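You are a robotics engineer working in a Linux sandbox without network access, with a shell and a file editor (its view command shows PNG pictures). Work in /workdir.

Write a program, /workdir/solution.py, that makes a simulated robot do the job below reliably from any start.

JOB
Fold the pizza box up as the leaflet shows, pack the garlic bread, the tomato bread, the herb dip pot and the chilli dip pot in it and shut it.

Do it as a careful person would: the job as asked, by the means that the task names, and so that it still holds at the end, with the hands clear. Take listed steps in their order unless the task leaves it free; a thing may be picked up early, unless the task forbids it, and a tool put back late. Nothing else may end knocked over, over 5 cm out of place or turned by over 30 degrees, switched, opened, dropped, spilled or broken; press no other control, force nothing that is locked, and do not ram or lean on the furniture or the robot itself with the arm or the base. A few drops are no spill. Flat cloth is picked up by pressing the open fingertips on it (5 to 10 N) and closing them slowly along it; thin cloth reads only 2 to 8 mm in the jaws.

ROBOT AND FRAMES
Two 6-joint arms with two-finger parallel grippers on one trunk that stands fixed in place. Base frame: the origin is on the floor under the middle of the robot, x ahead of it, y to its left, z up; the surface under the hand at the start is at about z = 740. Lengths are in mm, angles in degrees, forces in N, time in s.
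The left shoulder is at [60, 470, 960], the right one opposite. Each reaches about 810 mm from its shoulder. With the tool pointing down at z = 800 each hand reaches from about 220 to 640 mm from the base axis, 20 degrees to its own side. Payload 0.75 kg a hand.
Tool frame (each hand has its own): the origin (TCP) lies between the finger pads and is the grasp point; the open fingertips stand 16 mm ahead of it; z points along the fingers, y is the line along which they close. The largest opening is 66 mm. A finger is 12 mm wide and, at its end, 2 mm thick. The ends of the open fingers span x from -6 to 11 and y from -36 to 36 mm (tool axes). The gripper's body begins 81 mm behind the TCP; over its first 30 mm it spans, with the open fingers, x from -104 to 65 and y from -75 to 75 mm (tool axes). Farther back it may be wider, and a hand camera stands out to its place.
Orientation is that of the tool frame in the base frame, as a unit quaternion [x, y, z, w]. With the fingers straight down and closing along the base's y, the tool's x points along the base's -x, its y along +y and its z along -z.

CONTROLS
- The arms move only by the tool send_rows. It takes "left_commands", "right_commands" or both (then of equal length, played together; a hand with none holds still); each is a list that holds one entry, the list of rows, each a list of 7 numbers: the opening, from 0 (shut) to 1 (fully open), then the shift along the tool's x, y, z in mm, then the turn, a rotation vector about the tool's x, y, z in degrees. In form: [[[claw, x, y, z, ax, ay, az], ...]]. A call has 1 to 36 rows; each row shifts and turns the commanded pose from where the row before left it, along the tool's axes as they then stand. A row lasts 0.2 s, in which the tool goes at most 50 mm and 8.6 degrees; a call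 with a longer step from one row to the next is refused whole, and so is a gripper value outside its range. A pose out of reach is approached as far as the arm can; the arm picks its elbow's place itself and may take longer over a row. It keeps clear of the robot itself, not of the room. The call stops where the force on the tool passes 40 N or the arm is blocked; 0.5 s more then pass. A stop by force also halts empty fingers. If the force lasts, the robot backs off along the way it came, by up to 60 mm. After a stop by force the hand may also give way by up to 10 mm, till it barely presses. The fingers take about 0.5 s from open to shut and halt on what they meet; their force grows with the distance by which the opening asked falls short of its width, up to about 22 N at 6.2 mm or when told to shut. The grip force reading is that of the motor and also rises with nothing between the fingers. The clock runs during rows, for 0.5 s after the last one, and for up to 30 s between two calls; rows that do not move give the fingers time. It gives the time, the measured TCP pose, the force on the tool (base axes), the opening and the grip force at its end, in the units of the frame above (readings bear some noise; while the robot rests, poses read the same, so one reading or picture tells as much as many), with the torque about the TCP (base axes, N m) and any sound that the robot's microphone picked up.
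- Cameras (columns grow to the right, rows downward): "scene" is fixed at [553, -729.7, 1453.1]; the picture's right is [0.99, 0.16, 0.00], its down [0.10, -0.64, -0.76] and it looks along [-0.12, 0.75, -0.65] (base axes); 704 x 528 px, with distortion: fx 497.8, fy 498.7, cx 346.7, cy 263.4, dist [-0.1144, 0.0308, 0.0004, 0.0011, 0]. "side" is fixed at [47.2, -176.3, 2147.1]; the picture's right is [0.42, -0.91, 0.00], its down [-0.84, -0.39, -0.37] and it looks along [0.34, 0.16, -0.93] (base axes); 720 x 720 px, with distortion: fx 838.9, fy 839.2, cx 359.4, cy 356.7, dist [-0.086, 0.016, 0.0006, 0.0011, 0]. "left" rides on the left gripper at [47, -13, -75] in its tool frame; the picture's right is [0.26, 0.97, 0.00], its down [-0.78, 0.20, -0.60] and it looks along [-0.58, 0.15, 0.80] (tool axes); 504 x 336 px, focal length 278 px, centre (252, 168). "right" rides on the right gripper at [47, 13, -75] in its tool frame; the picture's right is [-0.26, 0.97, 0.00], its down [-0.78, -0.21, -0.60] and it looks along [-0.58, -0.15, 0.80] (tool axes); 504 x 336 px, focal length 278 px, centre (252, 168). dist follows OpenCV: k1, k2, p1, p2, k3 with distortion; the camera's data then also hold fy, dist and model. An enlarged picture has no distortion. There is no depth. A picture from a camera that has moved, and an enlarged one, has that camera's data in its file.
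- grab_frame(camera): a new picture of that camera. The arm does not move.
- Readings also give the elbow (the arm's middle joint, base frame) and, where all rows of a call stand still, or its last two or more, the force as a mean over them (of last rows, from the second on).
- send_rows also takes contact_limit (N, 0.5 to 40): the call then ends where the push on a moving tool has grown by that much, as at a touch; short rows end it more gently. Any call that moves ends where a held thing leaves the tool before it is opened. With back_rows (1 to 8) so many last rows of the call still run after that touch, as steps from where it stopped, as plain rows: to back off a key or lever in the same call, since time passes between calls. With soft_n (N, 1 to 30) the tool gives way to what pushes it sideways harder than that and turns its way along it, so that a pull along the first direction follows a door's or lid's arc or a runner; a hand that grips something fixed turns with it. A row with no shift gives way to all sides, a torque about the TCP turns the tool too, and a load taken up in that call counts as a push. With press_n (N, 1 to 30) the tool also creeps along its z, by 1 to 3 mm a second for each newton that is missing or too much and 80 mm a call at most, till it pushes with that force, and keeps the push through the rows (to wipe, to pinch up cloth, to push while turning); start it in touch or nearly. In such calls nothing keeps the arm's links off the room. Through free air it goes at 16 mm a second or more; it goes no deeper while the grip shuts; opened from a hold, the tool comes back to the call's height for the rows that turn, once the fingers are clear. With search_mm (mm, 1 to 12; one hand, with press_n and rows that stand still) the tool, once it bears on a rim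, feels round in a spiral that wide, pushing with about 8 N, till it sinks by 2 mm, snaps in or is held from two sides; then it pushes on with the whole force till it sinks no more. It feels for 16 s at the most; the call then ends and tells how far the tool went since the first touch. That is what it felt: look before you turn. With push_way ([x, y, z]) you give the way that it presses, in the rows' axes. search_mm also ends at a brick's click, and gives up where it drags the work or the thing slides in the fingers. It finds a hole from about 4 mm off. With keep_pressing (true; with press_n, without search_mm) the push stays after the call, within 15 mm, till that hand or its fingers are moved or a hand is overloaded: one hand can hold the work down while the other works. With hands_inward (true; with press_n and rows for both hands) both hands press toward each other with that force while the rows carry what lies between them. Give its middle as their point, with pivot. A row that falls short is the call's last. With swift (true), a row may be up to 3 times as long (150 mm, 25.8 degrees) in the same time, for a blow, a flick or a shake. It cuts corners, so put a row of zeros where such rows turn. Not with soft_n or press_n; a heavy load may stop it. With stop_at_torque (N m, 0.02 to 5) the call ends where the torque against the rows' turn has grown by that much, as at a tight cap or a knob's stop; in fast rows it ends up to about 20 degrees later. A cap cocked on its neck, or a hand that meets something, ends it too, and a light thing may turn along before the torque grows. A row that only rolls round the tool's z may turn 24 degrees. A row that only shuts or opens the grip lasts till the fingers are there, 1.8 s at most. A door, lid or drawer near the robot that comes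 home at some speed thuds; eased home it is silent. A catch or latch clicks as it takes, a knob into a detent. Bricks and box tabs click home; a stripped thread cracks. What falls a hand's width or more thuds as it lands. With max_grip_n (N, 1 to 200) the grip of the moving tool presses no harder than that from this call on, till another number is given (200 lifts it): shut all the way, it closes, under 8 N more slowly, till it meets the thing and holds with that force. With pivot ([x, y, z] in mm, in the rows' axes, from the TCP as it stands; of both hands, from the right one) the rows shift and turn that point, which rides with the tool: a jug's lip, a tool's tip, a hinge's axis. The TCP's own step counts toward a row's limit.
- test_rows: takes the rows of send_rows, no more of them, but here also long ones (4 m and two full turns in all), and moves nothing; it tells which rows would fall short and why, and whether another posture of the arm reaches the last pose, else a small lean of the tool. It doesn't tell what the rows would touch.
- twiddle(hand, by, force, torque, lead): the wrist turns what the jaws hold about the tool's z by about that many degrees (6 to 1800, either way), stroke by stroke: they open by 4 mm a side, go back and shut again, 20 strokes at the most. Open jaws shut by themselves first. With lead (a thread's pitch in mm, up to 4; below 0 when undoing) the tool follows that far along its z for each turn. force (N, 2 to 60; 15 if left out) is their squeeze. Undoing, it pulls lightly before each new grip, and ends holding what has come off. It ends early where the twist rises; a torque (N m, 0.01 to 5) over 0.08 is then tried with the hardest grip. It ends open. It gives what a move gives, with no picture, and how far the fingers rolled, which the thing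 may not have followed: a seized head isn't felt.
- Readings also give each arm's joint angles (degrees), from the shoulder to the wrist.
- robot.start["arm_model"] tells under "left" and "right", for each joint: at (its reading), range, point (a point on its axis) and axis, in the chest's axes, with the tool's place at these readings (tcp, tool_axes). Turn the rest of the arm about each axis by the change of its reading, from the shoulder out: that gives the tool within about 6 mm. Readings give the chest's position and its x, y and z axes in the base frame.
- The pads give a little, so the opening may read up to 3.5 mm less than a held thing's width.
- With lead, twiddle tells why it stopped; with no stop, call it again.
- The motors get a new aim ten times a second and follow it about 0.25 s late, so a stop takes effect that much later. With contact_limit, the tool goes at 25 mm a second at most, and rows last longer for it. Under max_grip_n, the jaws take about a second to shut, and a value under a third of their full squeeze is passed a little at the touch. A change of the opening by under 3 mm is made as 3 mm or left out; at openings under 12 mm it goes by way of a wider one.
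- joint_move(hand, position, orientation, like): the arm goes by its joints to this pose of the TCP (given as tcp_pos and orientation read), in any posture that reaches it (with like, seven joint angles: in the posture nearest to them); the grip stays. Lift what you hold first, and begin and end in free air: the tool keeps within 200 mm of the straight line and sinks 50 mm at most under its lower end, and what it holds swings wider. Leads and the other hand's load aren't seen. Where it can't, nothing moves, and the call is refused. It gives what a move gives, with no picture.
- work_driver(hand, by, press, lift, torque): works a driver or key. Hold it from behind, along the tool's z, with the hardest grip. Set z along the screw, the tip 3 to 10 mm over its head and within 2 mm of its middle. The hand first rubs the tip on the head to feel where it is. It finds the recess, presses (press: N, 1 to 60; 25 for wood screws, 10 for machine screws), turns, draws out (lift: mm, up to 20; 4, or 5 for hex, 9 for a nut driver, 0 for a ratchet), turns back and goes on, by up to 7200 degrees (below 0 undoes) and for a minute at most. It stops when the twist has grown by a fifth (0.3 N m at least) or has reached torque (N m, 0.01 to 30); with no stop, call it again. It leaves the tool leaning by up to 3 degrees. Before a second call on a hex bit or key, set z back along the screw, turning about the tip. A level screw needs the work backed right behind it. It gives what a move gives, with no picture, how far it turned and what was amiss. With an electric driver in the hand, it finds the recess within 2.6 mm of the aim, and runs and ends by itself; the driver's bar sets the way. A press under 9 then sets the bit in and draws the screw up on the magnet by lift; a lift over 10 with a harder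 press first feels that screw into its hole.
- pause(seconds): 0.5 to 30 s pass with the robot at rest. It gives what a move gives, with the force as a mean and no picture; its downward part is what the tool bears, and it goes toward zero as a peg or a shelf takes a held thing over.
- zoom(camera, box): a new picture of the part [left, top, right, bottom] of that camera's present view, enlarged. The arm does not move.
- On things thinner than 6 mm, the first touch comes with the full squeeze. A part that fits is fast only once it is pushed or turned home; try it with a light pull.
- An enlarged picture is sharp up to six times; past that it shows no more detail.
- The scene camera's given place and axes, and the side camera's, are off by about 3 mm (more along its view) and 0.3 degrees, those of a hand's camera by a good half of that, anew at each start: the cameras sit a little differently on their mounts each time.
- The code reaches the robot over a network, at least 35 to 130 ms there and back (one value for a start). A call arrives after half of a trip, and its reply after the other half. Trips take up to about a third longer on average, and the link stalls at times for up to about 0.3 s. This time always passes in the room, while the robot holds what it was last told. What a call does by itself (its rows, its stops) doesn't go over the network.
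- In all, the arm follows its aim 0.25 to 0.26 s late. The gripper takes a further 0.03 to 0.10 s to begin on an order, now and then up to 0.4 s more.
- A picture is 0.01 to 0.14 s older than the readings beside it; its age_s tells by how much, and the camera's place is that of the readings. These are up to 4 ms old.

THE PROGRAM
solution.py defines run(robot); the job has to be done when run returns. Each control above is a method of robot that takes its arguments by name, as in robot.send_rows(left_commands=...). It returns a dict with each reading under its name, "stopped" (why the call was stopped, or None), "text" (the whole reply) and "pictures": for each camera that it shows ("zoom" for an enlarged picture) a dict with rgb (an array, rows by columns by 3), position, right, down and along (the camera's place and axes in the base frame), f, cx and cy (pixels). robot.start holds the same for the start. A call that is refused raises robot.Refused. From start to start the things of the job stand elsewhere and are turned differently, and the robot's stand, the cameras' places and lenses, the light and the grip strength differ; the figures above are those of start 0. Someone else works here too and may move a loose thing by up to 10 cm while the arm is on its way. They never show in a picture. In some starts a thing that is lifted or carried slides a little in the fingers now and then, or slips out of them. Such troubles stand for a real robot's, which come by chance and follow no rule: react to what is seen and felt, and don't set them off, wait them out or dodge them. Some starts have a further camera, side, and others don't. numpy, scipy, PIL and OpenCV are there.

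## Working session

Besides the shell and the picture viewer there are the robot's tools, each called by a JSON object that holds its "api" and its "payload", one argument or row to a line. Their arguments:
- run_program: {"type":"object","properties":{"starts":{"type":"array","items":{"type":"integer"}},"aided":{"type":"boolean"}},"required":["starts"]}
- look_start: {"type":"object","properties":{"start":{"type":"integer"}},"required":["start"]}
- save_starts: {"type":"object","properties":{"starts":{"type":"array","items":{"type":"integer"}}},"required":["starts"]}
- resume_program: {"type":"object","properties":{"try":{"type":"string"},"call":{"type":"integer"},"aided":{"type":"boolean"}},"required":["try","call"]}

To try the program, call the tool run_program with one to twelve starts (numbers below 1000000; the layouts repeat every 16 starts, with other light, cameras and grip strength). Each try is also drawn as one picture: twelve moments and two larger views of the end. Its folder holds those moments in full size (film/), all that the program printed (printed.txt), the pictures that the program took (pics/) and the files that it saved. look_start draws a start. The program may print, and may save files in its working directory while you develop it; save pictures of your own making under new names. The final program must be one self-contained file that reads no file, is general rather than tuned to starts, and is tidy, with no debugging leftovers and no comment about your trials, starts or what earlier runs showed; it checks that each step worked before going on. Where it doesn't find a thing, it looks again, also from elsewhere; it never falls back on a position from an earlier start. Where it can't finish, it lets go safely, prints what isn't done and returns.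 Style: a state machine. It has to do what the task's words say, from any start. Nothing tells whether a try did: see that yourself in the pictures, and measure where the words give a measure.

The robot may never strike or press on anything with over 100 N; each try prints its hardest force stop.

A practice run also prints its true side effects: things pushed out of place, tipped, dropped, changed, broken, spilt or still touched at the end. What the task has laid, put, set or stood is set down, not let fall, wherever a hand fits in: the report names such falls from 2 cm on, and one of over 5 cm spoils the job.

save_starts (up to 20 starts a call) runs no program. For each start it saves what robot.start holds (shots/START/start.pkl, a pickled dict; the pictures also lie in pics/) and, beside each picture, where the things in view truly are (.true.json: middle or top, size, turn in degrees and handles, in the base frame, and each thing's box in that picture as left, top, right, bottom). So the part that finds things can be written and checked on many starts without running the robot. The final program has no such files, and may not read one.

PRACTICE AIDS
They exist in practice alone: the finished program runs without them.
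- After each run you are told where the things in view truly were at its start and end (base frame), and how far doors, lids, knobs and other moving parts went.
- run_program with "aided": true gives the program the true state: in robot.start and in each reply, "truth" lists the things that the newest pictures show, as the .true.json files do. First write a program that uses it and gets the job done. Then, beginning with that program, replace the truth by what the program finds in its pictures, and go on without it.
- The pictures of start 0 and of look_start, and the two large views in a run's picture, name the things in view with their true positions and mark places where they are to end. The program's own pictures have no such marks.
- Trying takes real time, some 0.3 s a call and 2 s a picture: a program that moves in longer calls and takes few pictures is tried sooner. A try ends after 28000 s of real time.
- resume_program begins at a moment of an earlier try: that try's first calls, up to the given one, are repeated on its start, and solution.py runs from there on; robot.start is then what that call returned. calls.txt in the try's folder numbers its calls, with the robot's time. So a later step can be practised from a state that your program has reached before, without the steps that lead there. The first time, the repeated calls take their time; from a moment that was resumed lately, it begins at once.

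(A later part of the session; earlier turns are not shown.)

```bash
cd /workdir && for i in 14 15 16 17 18 19 20 21 22; do echo "#### e$i"; cat exp/e$i.py; done
```

```text
#### e14
def run(robot):
    job=load(robot,'025','walls'); rig=job.rig; L,Rt=job.left,job.right
    def wait(t):
        def g(at):
            print('hold',t)
            for _ in range(int(np.ceil(t/30))): rig.call('pause',seconds=min(t,30))
        return g
    def rock(n):
        def g(at):
            print('rock',n)
            for _ in range(n): L.move(at(24),at(0),at(24),at(48),swing=8)
        return g
    for s,key,plan in ((-1,'right side',(wait(5),wait(15),wait(60))),(1,'left side',(rock(2),rock(6),wait(30)))):
        for during in plan:
            f=Fr(*look(rig,job.origin,150,'side')); log=lambda: ang(rig,f.P(s*91.5,20,3),key)
            log(); clamp(L,f.P(s*91.5,20,1.5),s*f.U,48,rig.tr.get('pizza box '+key,{'now':72})['now'],48,log,during=during)
        rig.call('pause',seconds=30); print('later',log())
    job.home(L); save(job,'walls')
#### e15
def run(robot):
    job=load(robot,'031','walls'); rig=job.rig; L,Rt=job.left,job.right
    g=Fr(vec(385,115,TABLE),turn(Z,-4))
    for s,key in ((-1,'right side'),(1,'left side')):
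        f=Fr(*look(rig,f.O if s>0 else job.origin,150,'side')); log=lambda: ang(rig,f.P(s*91.5,20,3),key)
        clamp(L,f.P(s*91.5,20,1.5),s*f.U,48,81,53,log,during=lambda at: rig.call('pause',seconds=10),place=(f,g))
    for sv,arm,other,v,nm in ((1,L,Rt,-215,'front'),(-1,Rt,L,100,'back')):
        f=Fr(*look(rig,job.origin,150,'side')); hold2(other,f,0,v,away=-sv*f.V)
        for su,key in ((-1,'right'),(1,'left')):
            ear(arm,f,su,sv,83,lambda:'',cost=lambda R: 15*(R[:,0]@f.V*sv>0),end_gap=16)
        leave(other); job.home(L,Rt)
    f=Fr(*look(rig,job.origin,150,'side')); log=lambda: front(rig,f); print(angles(rig)); save(job,'ears')
    f=raise_front(job,f,log); save(job,'front')
    roll_over(L,f,log)
    leave(L);leave(Rt); job.home(L,Rt); look(rig,f.O,170,'scene'); look(rig,f.O,170,'side'); save(job,'locked')
#### e16
def run(robot):
    job=load(robot,'031','walls'); rig=job.rig; L,Rt=job.left,job.right
    g=Fr(vec(385,115,TABLE),turn(Z,-4))
    for s,key in ((-1,'right side'),(1,'left side')):
        f=Fr(*look(rig,f.O if s>0 else job.origin,150,'side')); log=lambda: ang(rig,f.P(s*91.5,20,3),key)
        clamp(L,f.P(s*91.5,20,1.5),s*f.U,48,81,53,log,during=lambda at: rig.call('pause',seconds=10),place=(f,g))
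    job.home(L); save(job,'walls')
    f=Fr(*look(rig,job.origin,150,'side')); hold2(Rt,f,0,-215,away=-f.V); show(Rt,'hold',f)
    def log():
        snap(rig,f.P(-80,100,25),70,'scene'); show(L,'',f); L.raw_view(); return ''
    ear(L,f,-1,1,83,log,cost=lambda R: 15*(R[:,0]@f.V>0),end_gap=16)
#### e17
def run(robot):
    job=load(robot,'034','walls'); rig=job.rig; L,Rt=job.left,job.right
    f=Fr(*look(rig,job.origin,150,'side')); hold2(Rt,f,0,-300,away=-f.V)
    for sv,nm in ((1,'front'),(-1,'back')):
        for su,key in ((-1,'right'),(1,'left')):
            ear2(L,f,su,sv,lambda: two(rig,f.P(su*91.5,sv*90,25),f'{key} {nm} ear',f'{key} side'))
    leave(Rt); job.home(L,Rt)
    f=Fr(*look(rig,job.origin,150,'side')); log=lambda: front(rig,f); print(angles(rig)); save(job,'ears')
    f=raise_front(job,f,log); save(job,'front')
    roll_over(L,f,log)
    leave(L);leave(Rt); job.home(L,Rt); look(rig,f.O,170,'scene'); look(rig,f.O,170,'side'); save(job,'locked')
#### e18
def run(robot):
    job=load(robot,'035','front'); rig=job.rig; L,Rt=job.left,job.right
    f=Fr(*look(rig,job.origin,150,'side')); log=lambda: front(rig,f)
    L.shift(30*Z)
    for s in (-1,1): nudge(L,f,s,40,log,104); L.shift(50*Z)
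    save(job,'front')
    roll_over(L,f,log)
    leave(L);leave(Rt); job.home(L,Rt); look(rig,f.O,170,'scene'); look(rig,f.O,170,'side'); save(job,'locked')
#### e19
def roll_in(L, f, log, fw=80, limit=22):
    rig = L.rig; log()
    a0=now(rig,'front wall',50); ps0=a0+now(rig,'wall top',9)+now(rig,'inner wall',15)
    R=choose(L,across(f.V),lambda R:[(f.P(0,150,80),R),(f.P(0,90,20),R)])
    R0=R; R=turn(f.U,-15)@R; y=R[:,1]*np.sign(R[:,1]@f.V)
    def st(a,ps,gap=None,F=0,dv=0):
        if ps<=105: e=chain(a,ps,47.7,1.5)+vec(9+dv,-12)
        else: e=chain(a,ps,33,2.5)+vec(4*max(sin(ps),0)+3*np.clip((230-ps)/40,0,1),0)
        if gap is None: gap=min(66,(98.5+25*cos(a)-e[0])/(y@f.V))
        return At(f.P(0,*e)+y*gap/2,R,gap,push=F*(-sin(ps)*f.V+cos(ps)*Z))
    L.swing_to(st(a0,ps0,50,0,10).p+50*Z,R,50); L.move(st(a0,ps0,50,0,10))
    way=[(a0,ps0,50),(65,85,50,1),(75,105,50,1),(fw,120,60,2),(fw,135,66,2),(fw,150,66,2),(fw,165,66,3),(fw,180,66,4),(fw,195,56,4),(fw,210,None,5),(fw+3,225,None,5),(88,240,None,5)]
    L.move(*[st(*x) for x in way],step=6); print(log())
    return R0
def run(robot):
    job=load(robot,'036','front'); rig=job.rig; L,Rt=job.left,job.right
    f=Fr(*look(rig,job.origin,150,'side')); log=lambda: front(rig,f)
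    R=roll_in(L,f,log); save(job,'in')
    def st(tag): print(tag,L.pose()[0]@f.B-f.O@f.B,L.read('gripper_width'),L.read('finger_force'),L.read('contact_force')@f.B,log())
    L.move(At(f.P(0,81,14),R,34,NO_PUSH,rows=4),At(f.P(0,81,8),R,34,NO_PUSH,rows=3)); st('low')
    L.move(At(f.P(0,90,8),R,0,rows=6),At(rows=3)); st('squeeze'); L.raw_view()
    L.move(At(f.P(0,93,8),push=5*Z,rows=4)); st('lift')
    L.move(At(push=NO_PUSH,rows=4)); st('none')
    L.grip(40,3); L.shift(70*Z); print('off',log())
    save(job,'locked')
#### e20
def run(robot):
    job=load(robot,'037','in'); rig=job.rig; L,Rt=job.left,job.right
    f=Fr(*look(rig,job.origin,150,'side')); log=lambda: front(rig,f)
    R=choose(L,across(f.V),lambda R:[(f.P(0,150,80),R),(f.P(0,90,20),R)])
    def st(tag): print(tag,L.pose()[0]@f.B-f.O@f.B,L.read('gripper_width'),L.read('finger_force'),L.read('contact_force')@f.B,log())
    L.move(At(f.P(0,81,20),R,34,NO_PUSH,rows=4)); st('low')
    L.move(At(f.P(0,90,20),R,0,rows=6),At(rows=3)); st('squeeze'); L.raw_view()
    L.move(At(f.P(0,92,20),push=-15*Z,rows=4)); st('p15')
    L.move(At(push=-28*Z,rows=4)); st('p28')
    for g in (16,12,8):
        L.grip(0,rows=3,max_grip_n=g); st(f'grip{g}')
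    L.raw_view()
    L.move(At(push=NO_PUSH,rows=4),max_grip_n=200); st('none')
    L.grip(40,3); L.shift(70*Z); print('off',log())
    save(job,'locked')
#### e21
def run(robot):
    job=load(robot,'037','in'); rig=job.rig; L,Rt=job.left,job.right
    f=Fr(*look(rig,job.origin,150,'side')); log=lambda: front(rig,f)
    R=choose(L,across(f.V),lambda R:[(f.P(0,150,80),R),(f.P(0,90,20),R)])
    def st(tag): print(tag,L.pose()[0]@f.B-f.O@f.B,L.read('gripper_width'),L.read('finger_force'),L.read('contact_force')@f.B,log())
    L.move(At(f.P(0,81,24),R,34,NO_PUSH,rows=4)); st('low')
    L.move(At(f.P(0,90,24),R,0,rows=6),At(rows=3)); st('squeeze')
    def tilt(th,h=25,gap=None,**k):
        A=turn(f.U,-th)@R; y=A[:,1]*np.sign(A[:,1]@f.V); g=10*cos(th)+h*sin(th)
        return At(f.P(0,95.5,24)-y*g/2,A,g if gap is None else gap,**k)
    L.move(At(push=-10*Z,rows=2))
    for th in (8,16,25,35):
        L.move(tilt(th,28,rows=4),At(rows=2)); st(f'tilt{th}')
    for P in (20,30):
        L.move(At(push=-P*Z,rows=4)); st(f'p{P}')
    L.grip(0,3); st('sq')
    L.move(At(push=NO_PUSH,rows=4),max_grip_n=200); st('none')
    L.grip(50,3); L.shift(70*Z); print('off',log())
    save(job,'locked')
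#### e22
def run(robot):
    job=load(robot,'037','in'); rig=job.rig; L,Rt=job.left,job.right
    f=Fr(*look(rig,job.origin,150,'side')); log=lambda: front(rig,f)
    R=choose(L,across(f.V),lambda R:[(f.P(0,150,80),R),(f.P(0,90,20),R)])
    def st(tag,A=L): print(tag,A.pose()[0]@f.B-f.O@f.B,L.read('gripper_width'),L.read('finger_force'),A.read('contact_force')@f.B,log())
    L.move(At(f.P(0,81,24),R,34,NO_PUSH,rows=4)); st('low')
    L.move(At(f.P(0,90,24),R,0,rows=6),At(rows=3)); st('squeeze')
    L.grip(0,3,max_grip_n=12); st('loose')
    leave(Rt,75)
    A=axes(f.V,-72*f.V)
    print(np.degrees(Rt.solve(f.P(-55,102,56),A)))
    Rt.shift(-80*f.V+40*Z); Rt.swing_to(f.P(-55,0,120),A,0); Rt.move(At(f.P(-55,102,72))); Rt.settle(); Rt.move(At(f.P(-55,102,58),step=3)); st('on',Rt); save(job,'on')
    for P in (8,16,24,32):
        Rt.move(At(push=-P*Z,rows=3),At(rows=2)); st(f'p{P}',Rt)
    L.grip(0,3,max_grip_n=200); st('sq',Rt)
    L.grip(14,3); st('14',Rt)
    leave(Rt,20); st('left')
    L.grip(50,3); L.shift(70*Z); print('off',log())
    save(job,'locked')
```

```bash
cd /workdir && for i in 11 12 13 23 24 25 26 27 28 29 30 33 34 35 36 37; do echo "#### e$i"; cat exp/e$i.py; done
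```

```text
#### e11
def run(robot):
    job=load(robot,'025','walls'); rig=job.rig; L,Rt=job.left,job.right
    for sv,arm,other,v,nm in ((1,L,Rt,-215,'front'),(-1,Rt,L,100,'back')):
        f=Fr(*look(rig,job.origin,150,'side')); hold2(other,f,0,v,away=-sv*f.V)
        for su,key in ((-1,'right'),(1,'left')):
            f=Fr(*look(rig,job.origin,150,'side')); log=lambda: two(rig,f.P(su*91.5,sv*90,25),f'{key} {nm} ear',f'{key} side')
            ear(arm,f,su,sv,69,log,cost=lambda R: 15*(R[:,0]@f.V*sv>0))
        leave(other); job.home(L,Rt)
    look(rig,f.O,170,'scene'); look(rig,f.O,170,'side'); save(job,'ears')
#### e12
def run(robot):
    job=load(robot,'026','ears'); rig=job.rig; L,Rt=job.left,job.right
    f=Fr(*look(rig,job.origin,150,'side')); log=lambda: front(rig,f)
    pry2(L,f.P(0,151,3),f.V,47.7,log=log); print('rest',log()); f=Fr(*true_frame(rig))
    psi=rig.tr['pizza box wall top']['now']+rig.tr['pizza box inner wall']['now']
    hold_base(Rt,f); show(Rt,'hold',f)
    e=chain(0,psi,47.7,1.5); d=e[1]-8; w=d*cos(psi)/sin(psi)+3/sin(psi); print(e,d,w)
    def mid(a,ps,w): e=chain(a,ps,47.7,1.5); return f.P(0,e[0]-w/2,e[1]-d)
    R=choose(L,across(f.V),lambda R:[(mid(0,psi,w),R),(mid(90,100,4),R)])
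    L.swing_to(mid(0,psi,w)+60*Z,R,min(66,w+20)); L.move(At(mid(0,psi,w))); L.settle(1.5); L.grip(0); print('clamp',L.read('gripper_width'),log())
    for a,ps,ww in ((20,45,10),(45,70,6),(70,90,3),(88,105,3)):
        L.move(At(mid(a,ps,ww)),step=6); print(a,L.read('gripper_width'),L.read('contact_force')@f.B,log())
    L.move(At(mid(65,80,3)),step=8); L.grip(66,3); L.shift(40*Z); print('off',log()); save(job,'front')
    a0=rig.tr['pizza box front wall']['now']; ps0=a0+rig.tr['pizza box wall top']['now']+rig.tr['pizza box inner wall']['now']
    R=turn(f.U,-15)@R; y=R[:,1]*np.sign(R[:,1]@f.V)
    def st(a,ps,gap=None,F=0,dv=0):
        if ps<=105: e=chain(a,ps,47.7,1.5)+vec(6+dv,-12)
        else: e=chain(a,ps,33,2.5)
        if gap is None: gap=min(66,(98.5-e[0])/(y@f.V))
        return At(f.P(0,*e)+y*gap/2,R,gap,push=F*(-sin(ps)*f.V+cos(ps)*Z))
    L.move(At(st(a0,ps0,50,0,10).p+40*Z,R,50),st(a0,ps0,50,0,10)); print('behind',log())
    for way in ([(a0,ps0,50),(65,85,50,1),(80,105,50,2)],[(86,120,60,3),(90,135,66,3),(90,150,66,3)],[(90,165,66,4),(90,180,60,4)],[(90,195,48,4),(90,210,None,5)],[(90,225,None,5),(90,240,None,5)],[(90,255,None,4)]):
        L.move(*[st(*x) for x in way],step=6); print(way[-1],L.pose()[0]@f.B-st(*way[-1]).p@f.B,L.read('gripper_width'),L.read('finger_force'),L.read('contact_force')@f.B,log())
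    L.move(At(f.P(0,93,20),turn(f.U,15)@R,0,NO_PUSH,rows=4),At(rows=3)); print('squeeze',L.read('gripper_width'),log())
    L.grip(40,3); L.shift(70*Z); print('off',log())
    leave(Rt); job.home(L,Rt); look(rig,f.O,170,'scene'); look(rig,f.O,170,'side'); save(job,'locked')
#### e13
def run(robot):
    job=load(robot,'027','front'); rig=job.rig; L,Rt=job.left,job.right
    f=Fr(*look(rig,job.origin,150,'side')); log=lambda: front(rig,f)
    L.shift(30*Z)
    for s in (-1,1): nudge(L,f,s,45,log); L.shift(30*Z)
    roll_over(L,f,log)
    leave(L);leave(Rt); job.home(L,Rt); look(rig,f.O,170,'scene'); look(rig,f.O,170,'side'); save(job,'locked')
#### e23
def run(robot):
    job=load(robot,'036','front'); rig=job.rig; L,Rt=job.left,job.right
    f=Fr(*look(rig,job.origin,150,'side')); log=lambda: front(rig,f)
    R=roll_in(L,f,log,r0=26,r1=36)
    def st(tag,A=L): print(tag,A.pose()[0]@f.B-f.O@f.B,L.read('gripper_width'),L.read('finger_force'),A.read('contact_force')@f.B,log())
    L.move(At(f.P(0,83,20),R,31,NO_PUSH,rows=4)); st('low')
    L.move(At(f.P(0,90,22),R,0,rows=6),At(rows=3)); st('squeeze')
    L.move(At(f.P(0,93,22),push=-25*Z,rows=4)); st('p25')
    for z in (19,16,13,10):
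        L.move(At(f.P(0,93,z),push=-30*Z,rows=3)); st(f'z{z}')
    L.move(At(push=NO_PUSH,rows=4)); st('none')
    L.grip(40,3); L.shift(70*Z); print('off',log())
    save(job,'locked')
#### e24
def run(robot):
    job=load(robot,'043','locked'); rig=job.rig; L,Rt=job.left,job.right
    Rt.move(At(Rt.pose_at(Rt.aim)[0]+vec(0,-60,60))); job.home(Rt)
    f=Fr(*look(rig,job.origin,150,'side')); log=lambda: lidlog(rig,f)
    g=Fr(vec(410,140,TABLE),turn(Z,0)); carry(L,f,g); print(log()); f=Fr(*true_frame(rig))
    p=f.P(0,-150,3)
    hold(L,f,0,-150,choose(L,[(0.3*abs(l-40),axes(-f.V,l*f.V)) for l in (35,40,45)],lambda R:[(p,R),(p+70*Z,R)]),P=18,gap=10)
    print(np.degrees(L.aim))
    for name,h,out,Ln in (('flap',(0,-327.5),(0,-1),38.3),('near',(-87,-265),(-1,0),40),('far',(87,-265),(1,0),40)):
        key={'flap':'lid flap','near':'right lid wing','far':'left lid wing'}[name]
        H=lambda: (f.P(*h,1.5),f.D(*out,0))
        print(name); pry2(Rt,f.P(*h,3),H()[1],Ln); print(log()); f=Fr(*true_frame(rig))
        clamp(Rt,*H(),Ln,now(rig,key,18),30 if name!='flap' else 8,log,deep=22); f=Fr(*true_frame(rig))
        if name!='flap':
            clamp(Rt,*H(),Ln,now(rig,key,38),54,log,deep=24,during=lambda at: rig.call('pause',seconds=9)); f=Fr(*true_frame(rig))
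    leave(L); job.home(L,Rt); print(log()); look(rig,f.P(0,-130,0),230,'scene')
    save(job,'wings')
#### e25
def run(robot):
    job=load(robot,'045','wings'); rig=job.rig; L,Rt=job.left,job.right
    f=Fr(*look(rig,job.origin,150,'side')); log=lambda: lidlog(rig,f)
    R=choose(L,across(f.V),lambda R:[(f.P(0,93,25),R)])
    L.swing_to(f.P(0,93,80),R,40); L.move(At(f.P(0,93,25))); L.grip(0,max_grip_n=200); L.move(At(push=-6*Z))
    def fl(t,ph,r=14):
        c=lidpt(*split(t),183); return f.P(0,*(c+r*vec(-cos(ph),sin(ph))))
    R0=choose(Rt,across(f.V,(0,8,16)),lambda R:[(fl(0,60),turn(f.U,30)@R),(fl(70,70),turn(f.U,20)@R),(f.P(0,-96,215),turn(f.U,40)@R),(f.P(0,20,100),turn(f.U,45)@R)])
    A=lambda l: turn(f.U,l)@R0
    Rt.swing_to(fl(0,60,60),A(30),30); Rt.move(At(fl(0,60))); Rt.grip(0)
    Rt.move(*[At(fl(t,60+t/3),A(30-t/3)) for t in range(10,51,10)]); print(log())
    def push(t,s,lean,d=-4):
        Rr=A(lean); y=Rr[:,1]*np.sign(Rr[:,1]@f.V); p=f.P(0,*lidpt(*split(t),s,0))
        return At(p+Rr[:,2]*20+y*(33-3),Rr,66)
    Rt.move(push(55,183,15)._replace(rows=4)); print(log())
    for t,lean in ((70,25),(85,35),(100,45),(115,50)):
        Rt.move(push(t,183,lean),step=10); print(t,Rt.read('contact_force')@f.B,log())
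    save(job,'up')
#### e26
def run(robot):
    job=load(robot,'046','up'); rig=job.rig; L,Rt=job.left,job.right
    f=Fr(*look(rig,job.origin,150,'side')); log=lambda: lidlog(rig,f)
    Rt.move(At(Rt.pose_at(Rt.aim)[0]+vec(0,0,30))); job.home(Rt); print(log())
    R=L.pose_at(L.aim)[1]; A=turn(f.U,-35)@R; y=A[:,1]*np.sign(A[:,1]@f.V)
    L.move(At(f.P(0,98,24)-y*11,A,40,NO_PUSH,rows=5)); L.grip(0,max_grip_n=12); L.move(At(push=-8*Z)); print('L',L.read('gripper_width'),log())
    def at(b,l,s,lean,d=-2,F=0): return At(f.P(0,*lidpt(b,l,s,d)),axes(f.V,-lean*f.V),0,push=F*f.D(0,sin(b+l),cos(b+l)))
    s0=at(4,40,55,72,-10)
    Rt.swing_to(s0.p+f.D(0,-150,20),s0.R,0); Rt.move(s0); print(np.degrees(Rt.aim),log())
    for x in ((15,48,45,70,-2,2),(35,50,30,65,-2,3),(60,48,20,60,-2,4),(80,45,15,55,-2,5),(90,45,15,50,-2,6),(90,55,40,45,-2,5),(90,68,60,45,-2,4)):
        Rt.move(at(*x),step=8); print(x,(Rt.pose()[0]-at(*x).p)@f.B,np.degrees(Rt.aim)[3:],log())
    save(job,'near')
#### e27
def run(robot):
    job=load(robot,'047','near'); rig=job.rig; L,Rt=job.left,job.right
    f=Fr(vec(418,140,TABLE),turn(Z,-2)); log=lambda: lidlog(rig,f)
    def at(b,l,s,lean,d=-2,F=0,u=-30): return At(f.P(u,*lidpt(b,l,s,d)),axes(f.V,-lean*f.V),0,push=F*f.D(0,sin(b+l),cos(b+l)))
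    R=choose(L,across(f.V),lambda R:[(f.P(0,93,25),R)])
    Rt.move(at(90,40,60,55,-15)); Rt.move(at(75,30,115,58,-15)); print(log())
    L.move(At(gap=50,push=NO_PUSH,rows=3),max_grip_n=200); L.shift(60*Z)
    A=turn(f.U,-40)@R
    L.move(At(f.P(0,130,70),A,0)); print(log()); f=Fr(*true_frame(rig)) if 'pizza box' in rig.tr else f
    L.move(At(f.P(0,125,25)),At(f.P(0,101,25)))
    for x in ((85,45,115,58,-2,2),(90,58,118,58,-2,2),(90,72,120,58,-2,2)):
        Rt.move(at(*x),step=8); print(x,(Rt.pose()[0]-at(*x).p)@f.B,log())
    save(job,'ajar')
    L.move(At(f.P(0,125,40)),At(f.P(0,110,75))); L.move(At(f.P(0,86,75),push=-3*f.V),step=4); print('tuck',(L.pose()[0]-f.O)@f.B,log())
    L.move(At(f.P(0,84,62)),step=4); Rt.move(at(90,81,120,58,-2,3),step=4); print('in',(L.pose()[0]-f.O)@f.B,log())
    L.move(At(f.P(0,125,80),push=NO_PUSH)); Rt.move(at(90,90,120,58,-2,10),step=4); print('down',log())
    rig.call('pause',seconds=8)
    Rt.move(at(90,90,120,58,-40),step=4); print('off',log())
    job.home(L,Rt); print(log())
#### e28
def run(robot):
    job=load(robot,'043','locked'); rig=job.rig; L,Rt=job.left,job.right
    Rt.move(At(Rt.pose_at(Rt.aim)[0]+vec(0,-60,60))); job.home(Rt)
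    f=Fr(*look(rig,job.origin,150,'side')); log=lambda: lidlog(rig,f)
    g=Fr(vec(410,140,TABLE),turn(Z,0)); carry(L,f,g); print(log()); f=Fr(*true_frame(rig))
    f=step6(job,f,log); save(job,'six')
    for name,h,out,Ln in (('near',(-87,-265),(-1,0),40),('far',(87,-265),(1,0),40)):
        key={'flap':'lid flap','near':'right lid wing','far':'left lid wing'}[name]
        H=lambda: (f.P(*h,1.5),f.D(*out,0))
        print(name); pry2(Rt,f.P(*h,3),H()[1],Ln); print(log()); f=Fr(*true_frame(rig))
        clamp(Rt,*H(),Ln,now(rig,key,18),30,log,deep=22); f=Fr(*true_frame(rig))
        press_over(Rt,*H(),162,log); f=Fr(*true_frame(rig))
    leave(L); job.home(L,Rt); print(log())
    save(job,'wings')
#### e29
def run(robot):
    job=load(robot,'045','wings'); rig=job.rig; L,Rt=job.left,job.right
    f=Fr(*look(rig,job.origin,150,'side')); log=lambda: lidlog(rig,f)
    p=f.P(0,-150,3)
    hold(L,f,0,-150,choose(L,[(0.3*abs(l-40),axes(-f.V,l*f.V)) for l in (35,40,45)],lambda R:[(p,R),(p+70*Z,R)]),P=18,gap=10)
    for name,h,out in (('near',(-87,-265),(-1,0)),('far',(87,-265),(1,0))):
        print(name); press_over(Rt,f.P(*h,1.5),f.D(*out,0),162,log); f=Fr(*true_frame(rig))
    press_over(Rt,f.P(0,-327.5,1.5),-f.V,120,log); f=Fr(*true_frame(rig))
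    leave(L); print(log())
    save(job,'over')
    p=f.P(0,-40,3.5)
    hold(L,f,0,-40,choose(L,[(c,turn(f.U,-30)@R) for c,R in across(f.V,(0,8))],lambda R:[(p,R),(p+70*Z,R)]),P=20,gap=0)
    def at(b,l,R,lean,T=0): return At(f.P(-87,*lidpt(b,l,130,22)),turn(f.U,-lean)@R,push=T*f.D(0,-cos(b+l),sin(b+l)))
    plan=[(0,0,-25,0),(20,2,-15,2),(40,3,-5,4),(60,4,3,7),(76,5,10,9)]
    R=choose(Rt,across(f.U,(0,)),lambda R:[at(b,l,R,lean)[:2] for b,l,lean,T in plan])
    s=at(0,0,R,-25); Rt.swing_to(s.p-60*s.R[:,2],s.R,30); Rt.move(s); Rt.grip(0,max_grip_n=200); print(Rt.read('gripper_width'),np.degrees(Rt.aim))
    for b,l,lean,T in plan[1:]:
        Rt.move(at(b,l,R,lean,T),step=10); print(b,(Rt.pose()[0]-at(b,l,R,lean).p)@f.B,Rt.read('gripper_width'),log())
    rig.call('pause',seconds=8)
    Rt.move(at(60,4,R,3),at(45,4,R,-3),step=10); Rt.grip(30,3); Rt.shift(60*Z); print('off',log())
    leave(L); job.home(L,Rt); print(log())
    save(job,'up')
#### e30
def run(robot):
    job=load(robot,'050','over'); rig=job.rig; L,Rt=job.left,job.right
    f=Fr(*look(rig,job.origin,150,'side')); log=lambda: lidlog(rig,f)
    p=f.P(0,-40,3.5)
    hold(L,f,0,-40,choose(L,[(c,turn(f.U,-30)@R) for c,R in across(f.V,(0,8))],lambda R:[(p,R),(p+70*Z,R)]),P=20,gap=0)
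    def at(b,l,R,lean,T=0): return At(f.P(-83,*lidpt(b,l,130,20)),turn(f.U,-lean)@R,push=T*f.D(0,-cos(b+l),sin(b+l)))
    plan=[(0,0,-25,0),(20,3,-15,3),(40,6,-6,7),(60,9,0,10)]
    R=choose(Rt,across(f.U,(0,)),lambda R:[at(b,l,R,lean)[:2] for b,l,lean,T in plan])
    s=at(0,0,R,-25); Rt.swing_to(s.p-60*s.R[:,2],s.R,30); Rt.move(s); Rt.grip(0,max_grip_n=200); print(Rt.read('gripper_width'),np.degrees(Rt.aim))
    for b,l,lean,T in plan[1:]:
        Rt.move(at(b,l,R,lean,T),step=10); print(b,(Rt.pose()[0]-at(b,l,R,lean).p)@f.B,Rt.read('gripper_width'),log())
    rig.call('pause',seconds=8)
    Rt.move(at(48,5,R,-3),at(36,3,R,-8),step=10); Rt.grip(30,3); Rt.shift(60*Z); print('off',log())
    leave(L); job.home(L,Rt); print(log())
    save(job,'up')
    f=Fr(*true_frame(rig))
    A=choose(L,[(0,axes(s*f.V,45*f.V)) for s in (1,-1)],lambda R:[(f.P(0,101,28),R),(f.P(0,130,70),R)]); print('L housing',-A[:,0]@f.V)
    L.swing_to(f.P(0,130,70),A,50); L.move(At(f.P(0,115,30)),At(f.P(0,100,28),step=4))
    plan=[(33,2,160,72,0,0),(45,12,140,72,0,0),(58,17,110,72,20,1),(68,20,80,72,50,1),(78,22,60,72,66,3),(90,22,57,72,66,7),(90,38,54,62,66,7),(90,55,52,50,66,7),(90,68,54,40,66,6)]
    R0=choose(Rt,across(f.V,(0,)),lambda R:[vblock(f,R,*x)[:2] for x in plan])
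    s=vblock(f,R0,*plan[0]); Rt.swing_to(s.p+f.D(0,-55,50),turn(f.U,60)@R0,0); Rt.move(At(s.p+f.D(0,-50,-5),s.R))
    for x in plan:
        s=vblock(f,R0,*x); stop=Rt.move(s,step=8); print(x,(Rt.pose()[0]-s.p)@f.B,Rt.read('contact_force')@f.B,log())
        if stop: break
    save(job,'ajar')
#### e33
def run(robot):
    job=load(robot,'052','packed'); rig=job.rig; L,Rt=job.left,job.right
    f=Fr(*look(rig,job.origin,150,'side')); log=lambda: lidlog(rig,f)
    R=choose(L,across(f.V),lambda R:[(f.P(0,93,27),R)])
    L.swing_to(f.P(0,93,80),R,28); L.move(At(f.P(0,93,27))); L.grip(0,max_grip_n=200); L.move(At(push=-6*Z))
    def at(b,l,ps,R,r=16,T=0): return At(f.P(0,*(lidpt(b,l,183)+r*vec(-cos(ps),sin(ps)))),turn(f.U,90-ps)@R,push=T*f.D(0,-cos(b+l),sin(b+l)))
    plan=[(55,22,90,72,66,0),(66,20,70,72,66,1),(78,20,60,72,66,3),(90,20,57,72,66,6)]
    R0=choose(Rt,across(f.V,(0,8)),lambda R:[at(*x,R)[:2] for x in ((0,0,50),(0,0,122),(48,4,100))]+[vblock(f,R,*x)[:2] for x in plan])
    s=at(0,0,55,R0); Rt.swing_to(s.p-50*s.R[:,2],s.R,30); Rt.move(s); Rt.grip(0,max_grip_n=200); print('w',Rt.read('gripper_width'))
    Rt.move(*[at(0,0,ps,R0)._replace(push=-4*Z) for ps in np.linspace(55,122,8)[1:]]); print(np.degrees(Rt.aim),log()); rig.call('pause',seconds=7)
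    Rt.move(at(0,0,100,R0),at(0,0,72,R0))
    for x,T in (((16,2,82),2),((32,3,92),5),((48,4,102),8)):
        Rt.move(at(*x,R0,T=T),step=12); print(x,log())
    rig.call('pause',seconds=6)
    Rt.move(at(32,2,92,R0),at(18,1,80,R0)); Rt.grip(66,3); print('open',log())
    b=now(rig,'back wall',14); l=now(rig,'lid',0)
    s=under(f,R0,b,l,153,60); Rt.move(At(Rt.pose_at(Rt.aim)[0]+f.D(0,-25,10),turn(f.U,35)@R0),At(s.p+f.D(0,-25,-5),s.R),At(s.p-10*Z),s); print('under',log())
    for x in ((25,3,153,60),(38,8,153,60),(50,14,150,60)):
        s=under(f,R0,*x); Rt.move(s,step=8); print(x,(Rt.pose()[0]-s.p)@f.B,log())
    s=under(f,R0,56,18,130,68,0); Rt.move(s,step=8); print('shut',log())
    for x in plan:
        s=vblock(f,R0,*x); stop=Rt.move(s,step=8); print(x,(Rt.pose()[0]-s.p)@f.B,log())
        if stop: break
    job.R0=R0; job.f=f; save(job,'up')
#### e34
def run(robot):
    job=load(robot,'050','over'); rig=job.rig; L,Rt=job.left,job.right
    job.home(Rt)
    f=Fr(*look(rig,job.origin,150,'side')); log=lambda: lidlog(rig,f)
    g=Fr(vec(400,165,TABLE),turn(Z,0)); carry(L,f,g); print(log()); f=Fr(*true_frame(rig))
    p=f.P(0,-40,3.5)
    hold(L,f,0,-40,choose(L,[(c,turn(f.U,-30)@R) for c,R in across(f.V,(0,8))],lambda R:[(p,R),(p+70*Z,R)]),P=20,gap=0)
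    def at(b,l,ps,R,r=16,T=0): return At(f.P(0,*(lidpt(b,l,183)+r*vec(-cos(ps),sin(ps)))),turn(f.U,90-ps)@R,push=T*f.D(0,-cos(b+l),sin(b+l)))
    R0=choose(Rt,across(f.V,(0,8)),lambda R:[at(*x,R)[:2] for x in ((0,0,50),(0,0,128))])
    s=at(0,0,62,R0,20); s=s._replace(p=s.p-8*f.V-3*Z); Rt.swing_to(s.p-50*s.R[:,2],s.R,26); Rt.move(s); Rt.grip(0,max_grip_n=200)
    Rt.move(*[at(0,0,ps,R0,22)._replace(push=-4*Z) for ps in np.linspace(62,128,8)]); print(np.degrees(Rt.aim),log()); rig.call('pause',seconds=8)
    Rt.move(at(0,0,100,R0,22),at(0,0,75,R0,22)); Rt.grip(30,3); Rt.shift(50*Z); print('flap',log())
    def at(b,l,R,lean,T=0): return At(f.P(-83,*lidpt(b,l,130,20)),turn(f.U,-lean)@turn(f.V,8)@R,push=T*f.D(0,-cos(b+l),sin(b+l)))
    plan=[(0,0,-25,0),(20,3,-15,3),(40,6,-8,7),(58,7,-4,9)]
    R=choose(Rt,across(f.U,(0,)),lambda R:[at(b,l,R,lean)[:2] for b,l,lean,T in plan])
    s=at(0,0,R,-25); Rt.swing_to(s.p-60*s.R[:,2],s.R,30); Rt.move(s); Rt.grip(0,max_grip_n=200)
    for b,l,lean,T in plan[1:]:
        Rt.move(at(b,l,R,lean,T),step=10)
    print(log()); rig.call('pause',seconds=8)
    Rt.move(at(45,4,R,-3),at(28,1,R,-10),step=10); Rt.grip(30,3); Rt.shift(60*Z); print('off',log())
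    leave(L); job.home(L,Rt); print(log()); f=Fr(*true_frame(rig))
    save(job,'half'); carry(L,f,Fr(vec(400,105,TABLE),turn(Z,0))); log(); f=Fr(*true_frame(rig)); job.home(L)
    pack(job,L,'garlic bread',f,33,31,True); job.home(L); pack(job,L,'tomato bread',f,-33,31,True); job.home(L)
    pack(job,Rt,'herb dip pot',f,33,-45,False,150); job.home(Rt); pack(job,Rt,'chilli dip pot',f,-33,-45,False,150); job.home(Rt)
    look(rig,f.P(0,0,0),130,'side'); print([(k,t['centre'],t.get('tilt')) for k,t in rig.tr.items() if 'pizza' not in k]); print(log())
    save(job,'packed')
    f=Fr(*true_frame(rig))
    R=choose(L,across(f.V,(0,)),lambda R:[(f.P(0,93,27),R),(f.P(0,100,80),turn(f.U,-65)@R)])
    L.swing_to(f.P(0,93,80),R,28); L.move(At(f.P(0,93,27))); L.grip(0,max_grip_n=200); g=Fr(vec(400,200,TABLE),f.B); L.move(At(g.P(0,93,27)),step=10); L.move(At(push=-6*Z)); f=g; print(log())
    plan=[(15,0,165,66,0,0),(28,4,165,68,0,0),(45,10,150,70,0,0),(58,15,115,72,20,0),(68,17,80,72,50,1),(78,18,60,72,66,3),(90,18,57,72,66,5)]
    R0=choose(Rt,across(f.V,(0,)),lambda R:[vblock(f,R,*x)[:2] for x in plan])
    s=vblock(f,R0,*plan[0]); Rt.swing_to(s.p+f.D(0,-60,110),turn(f.U,45)@R0,0); Rt.move(At(s.p+f.D(0,-55,50),turn(f.U,55)@R0)); Rt.move(At(s.p+f.D(0,-50,8),s.R))
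    for x in plan:
        s=vblock(f,R0,*x); stop=Rt.move(s,step=8); print(x,(Rt.pose()[0]-s.p)@f.B,log())
        if stop: break
    job.R0,job.RL,job.f=R0,R,f; save(job,'up')
#### e35
def run(robot):
    job=load(robot,'057','packed'); rig=job.rig; L,Rt=job.left,job.right
    f=Fr(*look(rig,job.origin,150,'side')); log=lambda: lidlog(rig,f)
    RL=choose(L,across(f.V,(0,)),lambda R:[(f.P(0,93,27),R),(f.P(0,200,80),turn(f.U,-65)@R)])
    L.swing_to(f.P(0,93,80),RL,28); L.move(At(f.P(0,93,27))); L.grip(0,max_grip_n=200); g=Fr(vec(400,190,TABLE),f.B); L.move(At(g.P(0,93,27)),step=10); L.move(At(push=-6*Z)); f=g; print(log()); f=Fr(*true_frame(rig))
    plan=[(15,0,165,66,0,0),(28,4,165,68,0,0),(45,10,150,70,0,0),(58,15,115,72,20,0),(68,17,80,72,50,1),(78,18,60,72,66,3),(90,18,57,72,66,5)]
    R0=axes(f.U)
    s=vblock(f,R0,*plan[0]); Rt.swing_to(s.p+f.D(0,-60,110),turn(f.U,45)@R0,0); Rt.move(At(s.p+f.D(0,-55,50),turn(f.U,55)@R0)); Rt.move(At(s.p+f.D(0,-50,8),s.R))
    Rt.move(*[vblock(f,R0,*x) for x in plan],step=8); print(log())
    def stop(lean,gap,v=98.5,z=30,F=0):
        R=turn(f.U,-lean)@RL; y=R[:,1]*np.sign(R[:,1]@f.D(0,-cos(lean),sin(lean)))
        return At(f.P(0,v,z)+y*gap/2,R,gap,push=-F*f.V)
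    L.move(stop(0,26,z=32,F=3)._replace(rows=4),stop(20,40,z=34,F=5),stop(40,50,z=36,F=5),stop(60,40,z=36,F=5),stop(60,28,z=36,F=5)); print('stop',log())
    for x in ((90,38,54,62,66,6),(90,55,52,50,66,6),(90,66,54,42,66,3)):
        s=vblock(f,R0,*x); rig.play({Rt:Rt.line([s],8),L:L.line([stop(60,28,z=36,F=x[-1])])}); print(x,(Rt.pose()[0]-s.p)@f.B,log())
    rig.play({Rt:Rt.line([At(push=NO_PUSH)]),L:L.line([stop(60,28,v=135,z=40),stop(60,0,v=135,z=60)])}); print('free',log())
    job.f,job.RL,job.R0=f,RL,R0; save(job,'ajar')
    def tuck(l,fl,F,r=26):
        ps=90+l+fl; return stop(60,0,*(lidpt(90,l,183)+r*vec(-cos(ps),sin(ps))+2.5*vec(-sin(ps),-cos(ps))),F=F)
    L.move(stop(60,0,v=125,z=100),tuck(66,56,0),step=10); print('at',log())
    for l,fl,F in ((70,75,3),(73,90,5),(76,102,7),(80,100,7)):
        s=tuck(l,fl,F); rig.play({Rt:Rt.line([vblock(f,R0,90,l,54,38,66,F)._replace(rows=4)]),L:L.line([s._replace(rows=4)])}); print(l,fl,(L.pose()[0]-s.p)@f.B,log())
    save(job,'tucked')
#### e36
def run(robot):
    job=load(robot,'059','ajar'); rig=job.rig; L,Rt=job.left,job.right
    f,R0,RL=job.f,job.R0,job.RL; log=lambda: lidlog(rig,f); print(log()); g=Fr(*true_frame(rig))
    def ridge(l,fl,F=0,N=0,s=148,r=24):
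        ps=90+l+fl; U=lidpt(90,l,s,-2); W=lidpt(90,l,183)+r*vec(-cos(ps),sin(ps))+2*vec(-sin(ps),-cos(ps)); d=W-U
        return At(g.P(0,*((U+W)/2)),turn(f.U,math.degrees(math.atan2(d[1],d[0])))@RL,np.linalg.norm(d),push=-F*f.V-N*Z,rows=3)
    def top(l,lean,N=0,s=148):
        return At(g.P(0,*(lidpt(90,l,s,-2)+33*vec(cos(lean),-sin(lean)))),turn(f.U,-lean)@RL,66,push=-N*Z,rows=3)
    L.move(At(g.P(0,150,150),turn(f.U,-30)@RL,66),At(g.P(0,65,185),RL),ridge(58,55)._replace(gap=62),step=15); print('at',log())
    for l,fl,F,N in ((70,60,0,2),(71,80,4,3),(72,100,7,4),(74,110,9,5),(80,108,8,4)):
        s=ridge(l,fl,F,N); rig.play({Rt:Rt.line([At(push=F*f.V,rows=3)]),L:L.line([s])}); print(l,fl,(L.pose()[0]-s.p)@f.B,L.read('gripper_width'),log())
    rig.play({Rt:Rt.line([At(push=2*f.V,rows=3)]),L:L.line([top(80,10,3)])}); print('let',log())
    for l,N in ((85,4),(90,6),(90,12)):
        s=top(l,10,N); L.move(s); print(l,(L.pose()[0]-s.p)@f.B,log())
    rig.call('pause',seconds=8); print('held',log())
    Rt.move(At(Rt.pose_at(Rt.aim)[0]+f.D(0,-40,40),push=NO_PUSH)); print('right off',log())
    L.move(top(88,10),top(80,10),top(70,10),top(55,10)); print('left off',log())
    job.home(L,Rt); rig.call('pause',seconds=10); print(log())
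    look(rig,f.P(0,0,30),130,'scene')
#### e37
def run(robot):
    job=load(robot,'059','ajar'); rig=job.rig; L,Rt=job.left,job.right
    L.resync(); Rt.resync()
    f=job.f; log=lambda: lidlog(rig,f); print(log()); f=Fr(*true_frame(rig))
    R=choose(L,across(f.U),lambda R:[(f.P(0,65,50),R)])
    L.swing_to(f.P(0,65,100),R,50)
    for z,N in ((60,0),(52,3),(51,8),(51,14)):
        L.move(At(f.P(0,65,z),push=-N*Z),step=5); print(z,N,(L.pose()[0]-f.O)@f.B,log())
    rig.call('pause',seconds=8); leave(L); print(log()); job.home(L); rig.call('pause',seconds=30); print(log())
    print([(k,t['centre'],t.get('now')) for k,t in rig.tr.items() if 'pizza' in k])
    look(rig,f.P(0,0,30),130,'scene')
```

View /workdir/start0/pics/000_scene.png

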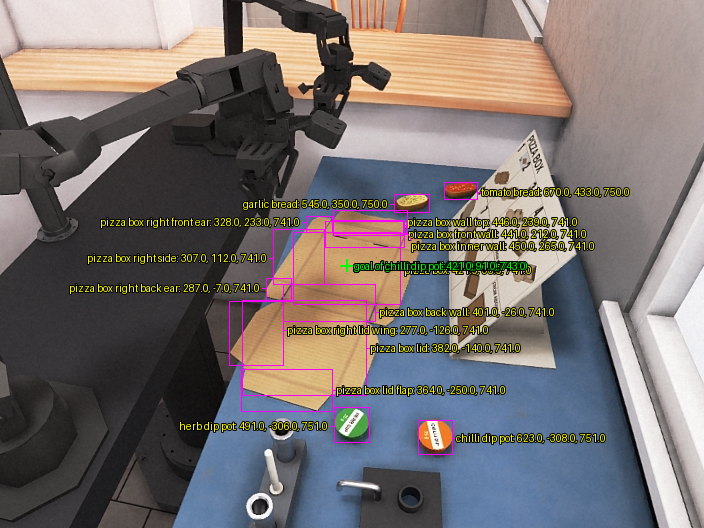

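```bash
cd /workdir && python3 dev/lay.py; nproc; free -g; cat shots/0/pics/*scene*.true.json | head -c 5000
```

```text
0 [421.  93.] -10.0 [('herb', [138.0, -381.0]), ('chil', [269.0, -360.0]), ('garl', [77.0, 275.0]), ('toma', [186.0, 378.0])]
1 [366.  99.] -7.0 [('herb', [132.0, -401.0]), ('chil', [314.0, -246.0]), ('garl', [-113.0, 367.0]), ('toma', [134.0, 426.0])]
2 [411. 154.] -21.0 [('herb', [152.0, -424.0]), ('chil', [322.0, -345.0]), ('garl', [-60.0, 311.0]), ('toma', [148.0, 341.0])]
3 [485. 182.] 4.0 [('herb', [-123.0, -471.0]), ('chil', [131.0, -377.0]), ('garl', [-114.0, 308.0]), ('toma', [172.0, 280.0])]
4 [422.  91.] -5.0 [('herb', [138.0, -392.0]), ('chil', [255.0, -325.0]), ('garl', [-110.0, 248.0]), ('toma', [22.0, 290.0])]
5 [481. 116.] 1.0 [('herb', [52.0, -426.0]), ('chil', [206.0, -370.0]), ('garl', [-18.0, 318.0]), ('toma', [116.0, 281.0])]
6 [474.  84.] -25.0 [('herb', [262.0, -144.0]), ('chil', [311.0, -228.0]), ('garl', [-181.0, 247.0]), ('toma', [13.0, 320.0])]
7 [488. 145.] -9.0 [('herb', [35.0, -445.0]), ('chil', [168.0, -400.0]), ('garl', [-185.0, 235.0]), ('toma', [90.0, 349.0])]
8 [446. 170.] 4.0 [('herb', [40.0, -475.0]), ('chil', [209.0, -426.0]), ('garl', [183.0, 220.0]), ('toma', [226.0, 321.0])]
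9 [387. 186.] -5.0 [('herb', [-16.0, -483.0]), ('chil', [277.0, -443.0]), ('garl', [-48.0, 283.0]), ('toma', [158.0, 304.0])]
10 [397. 153.] 5.0 [('herb', [-90.0, -435.0]), ('chil', [194.0, -472.0]), ('garl', [67.0, 352.0]), ('toma', [274.0, 229.0])]
11 [455. 139.] -3.0 [('herb', [90.0, -438.0]), ('chil', [250.0, -282.0]), ('garl', [20.0, 285.0]), ('toma', [152.0, 358.0])]
12 [445. 136.] 1.0 [('herb', [79.0, -449.0]), ('chil', [245.0, -430.0]), ('garl', [28.0, 280.0]), ('toma', [239.0, 282.0])]
13 [445.  60.] -33.0 [('herb', [192.0, -295.0]), ('chil', [351.0, -186.0]), ('garl', [-206.0, 233.0]), ('toma', [-114.0, 313.0])]
14 [455. 100.] -17.0 [('herb', [155.0, -349.0]), ('chil', [318.0, -275.0]), ('garl', [-78.0, 302.0]), ('toma', [39.0, 423.0])]
15 [447. 134.] 4.0 [('herb', [-25.0, -445.0]), ('chil', [193.0, -311.0]), ('garl', [39.0, 297.0]), ('toma', [217.0, 311.0])]
2
               total        used        free      shared  buff/cache   available
Mem:               3           0           3           0           0           3
Swap:              0           0           0
{"time_s": 0.0, "things": [{"name": "pizza box", "centre": [421.0, 93.0, 741.0], "size": [183.0, 193.0, 3.0], "yaw": 170.0, "tilt": 0, "foot_top_z": [740.0, 743.0], "box": [293, 232, 400, 304]}, {"name": "garlic bread", "centre": [545.0, 350.0, 750.0], "size": [48.0, 89.0, 20.0], "yaw": -57.0, "tilt": 0, "foot_top_z": [740.0, 760.0], "box": [394, 194, 429, 212]}, {"name": "pizza box inside", "top": [421.0, 91.0, 743.0], "size": [156.0, 156.0], "yaw": 170.0}, {"name": "tomato bread", "centre": [670.0, 433.0, 750.0], "size": [48.0, 90.0, 20.0], "yaw": -63.0, "tilt": 0, "foot_top_z": [740.0, 760.0], "box": [444, 182, 477, 199]}, {"name": "herb dip pot", "centre": [491.0, -306.0, 751.0], "size": [53.0, 53.0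, 22.0], "yaw": -114.0, "tilt": 0, "foot_top_z": [740.0, 762.0], "box": [334, 407, 369, 442]}, {"name": "chilli dip pot", "centre": [623.0, -308.0, 751.0], "size": [53.0, 53.0, 22.0], "yaw": -76.0, "tilt": 0, "foot_top_z": [740.0, 762.0], "box": [418, 420, 452, 454]}, {"name": "pizza box right front ear", "centre": [328.0, 233.0, 741.0], "handles": [[336.0, 254.0, 741.0]], "moves": "turns", "axis": [0.99, -0.17, 0.0], "pivot": [322.0, 204.0, 741.0], "now": -0.0, "shut_open": [90.0, 0.0], "box": [306, 216, 332, 232]}, {"name": "pizza box front wall", "centre": [441.0, 212.0, 741.0], "moves": "turns", "axis": [0.99, -0.17, 0.0], "pivot": [437.0, 188.0, 741.0], "now": -0.0, "shut_open": [90.0, 0.0], "box": [325, 221, 404, 247]}, {"name": "pizza box wall top", "centre": [446.0, 239.0, 741.0], "moves": "turns", "axis": [0.99, -0.17, 0.0], "pivot": [445.0, 235.0, 741.0], "now": -0.0, "shut_open": [90.0, 0.0], "box": [333, 220, 403, 235]}, {"name": "pizza box inner wall", "centre": [450.0, 265.0, 741.0], "handles": [[453.0, 281.0, 741.0]], "moves": "turns", "axis": [0.99, -0.17, 0.0], "pivot": [446.0, 242.0, 741.0], "now": 0.0, "shut_open": [90.0, 0.0], "box": [333, 210, 407, 233]}, {"name": "pizza box right side", "centre": [307.0, 112.0, 741.0], "moves": "turns", "axis": [0.17, 0.99, 0.0], "pivot": [331.0, 108.0, 741.0], "now": 0.0, "shut_open": [90.0, 0.0], "box": [273, 229, 324, 284]}, {"name": "pizza box lid", "centre": [382.0, -140.0, 741.0], "moves": "turns", "axis": [-0.99, 0.17, 0.0], "pivot": [397.0, -50.0, 741.0], "now": 0.0, "shut_open": [90.0, 0.0], "box": [242, 300, 366, 395]}, {"name": "pizza box right lid wing", "centre": [277.0, -126.0, 741.0], "handles": [[262.0, -135.0, 741.0]], "moves": "turns", "axis": [0.17, 0.99, 0.0], "pivot": [296.0, -126.0, 741.0], "now":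 0.0, "shut_open": [90.0, 0.0], "box": [229, 301, 283, 365]}, {"name": "pizza box back wall", "centre": [401.0, -26.0, 741.0], "moves": "turns", "axis": [-0.99, 0.17, 0.0], "pivot": [405.0, -3.0, 741.0], "now": -0.0, "shut_open": [90.0, 0.0], "box": [283, 284, 375, 321]}, {"name": "pizza box right back ear", "centre": [287.0, -7.0, 741.0], "handles": [[288.0, -28.0, 741.0]], "moves": "turns", "axis": [-0.99, 0.17, 0.0], "pivot": [291.0, 20.0, 741.0], "now": 0.0, "shut_open": [90.0, 0.0], "box": [266, 278, 291, 301]}, {"name": "pizza box lid flap", "centre": [364.0, -250.0, 741.0], "handles": [[361.0, -262.0, 741.0]], "moves": "turns", "axis": [-0.99, 0.17, 0.0], "pivot": [367.0, -230.0, 741.0], "now": 0.0, "shut_open": [90.0, 0.0], "box": [241, 369, 332, 411]}]}
```

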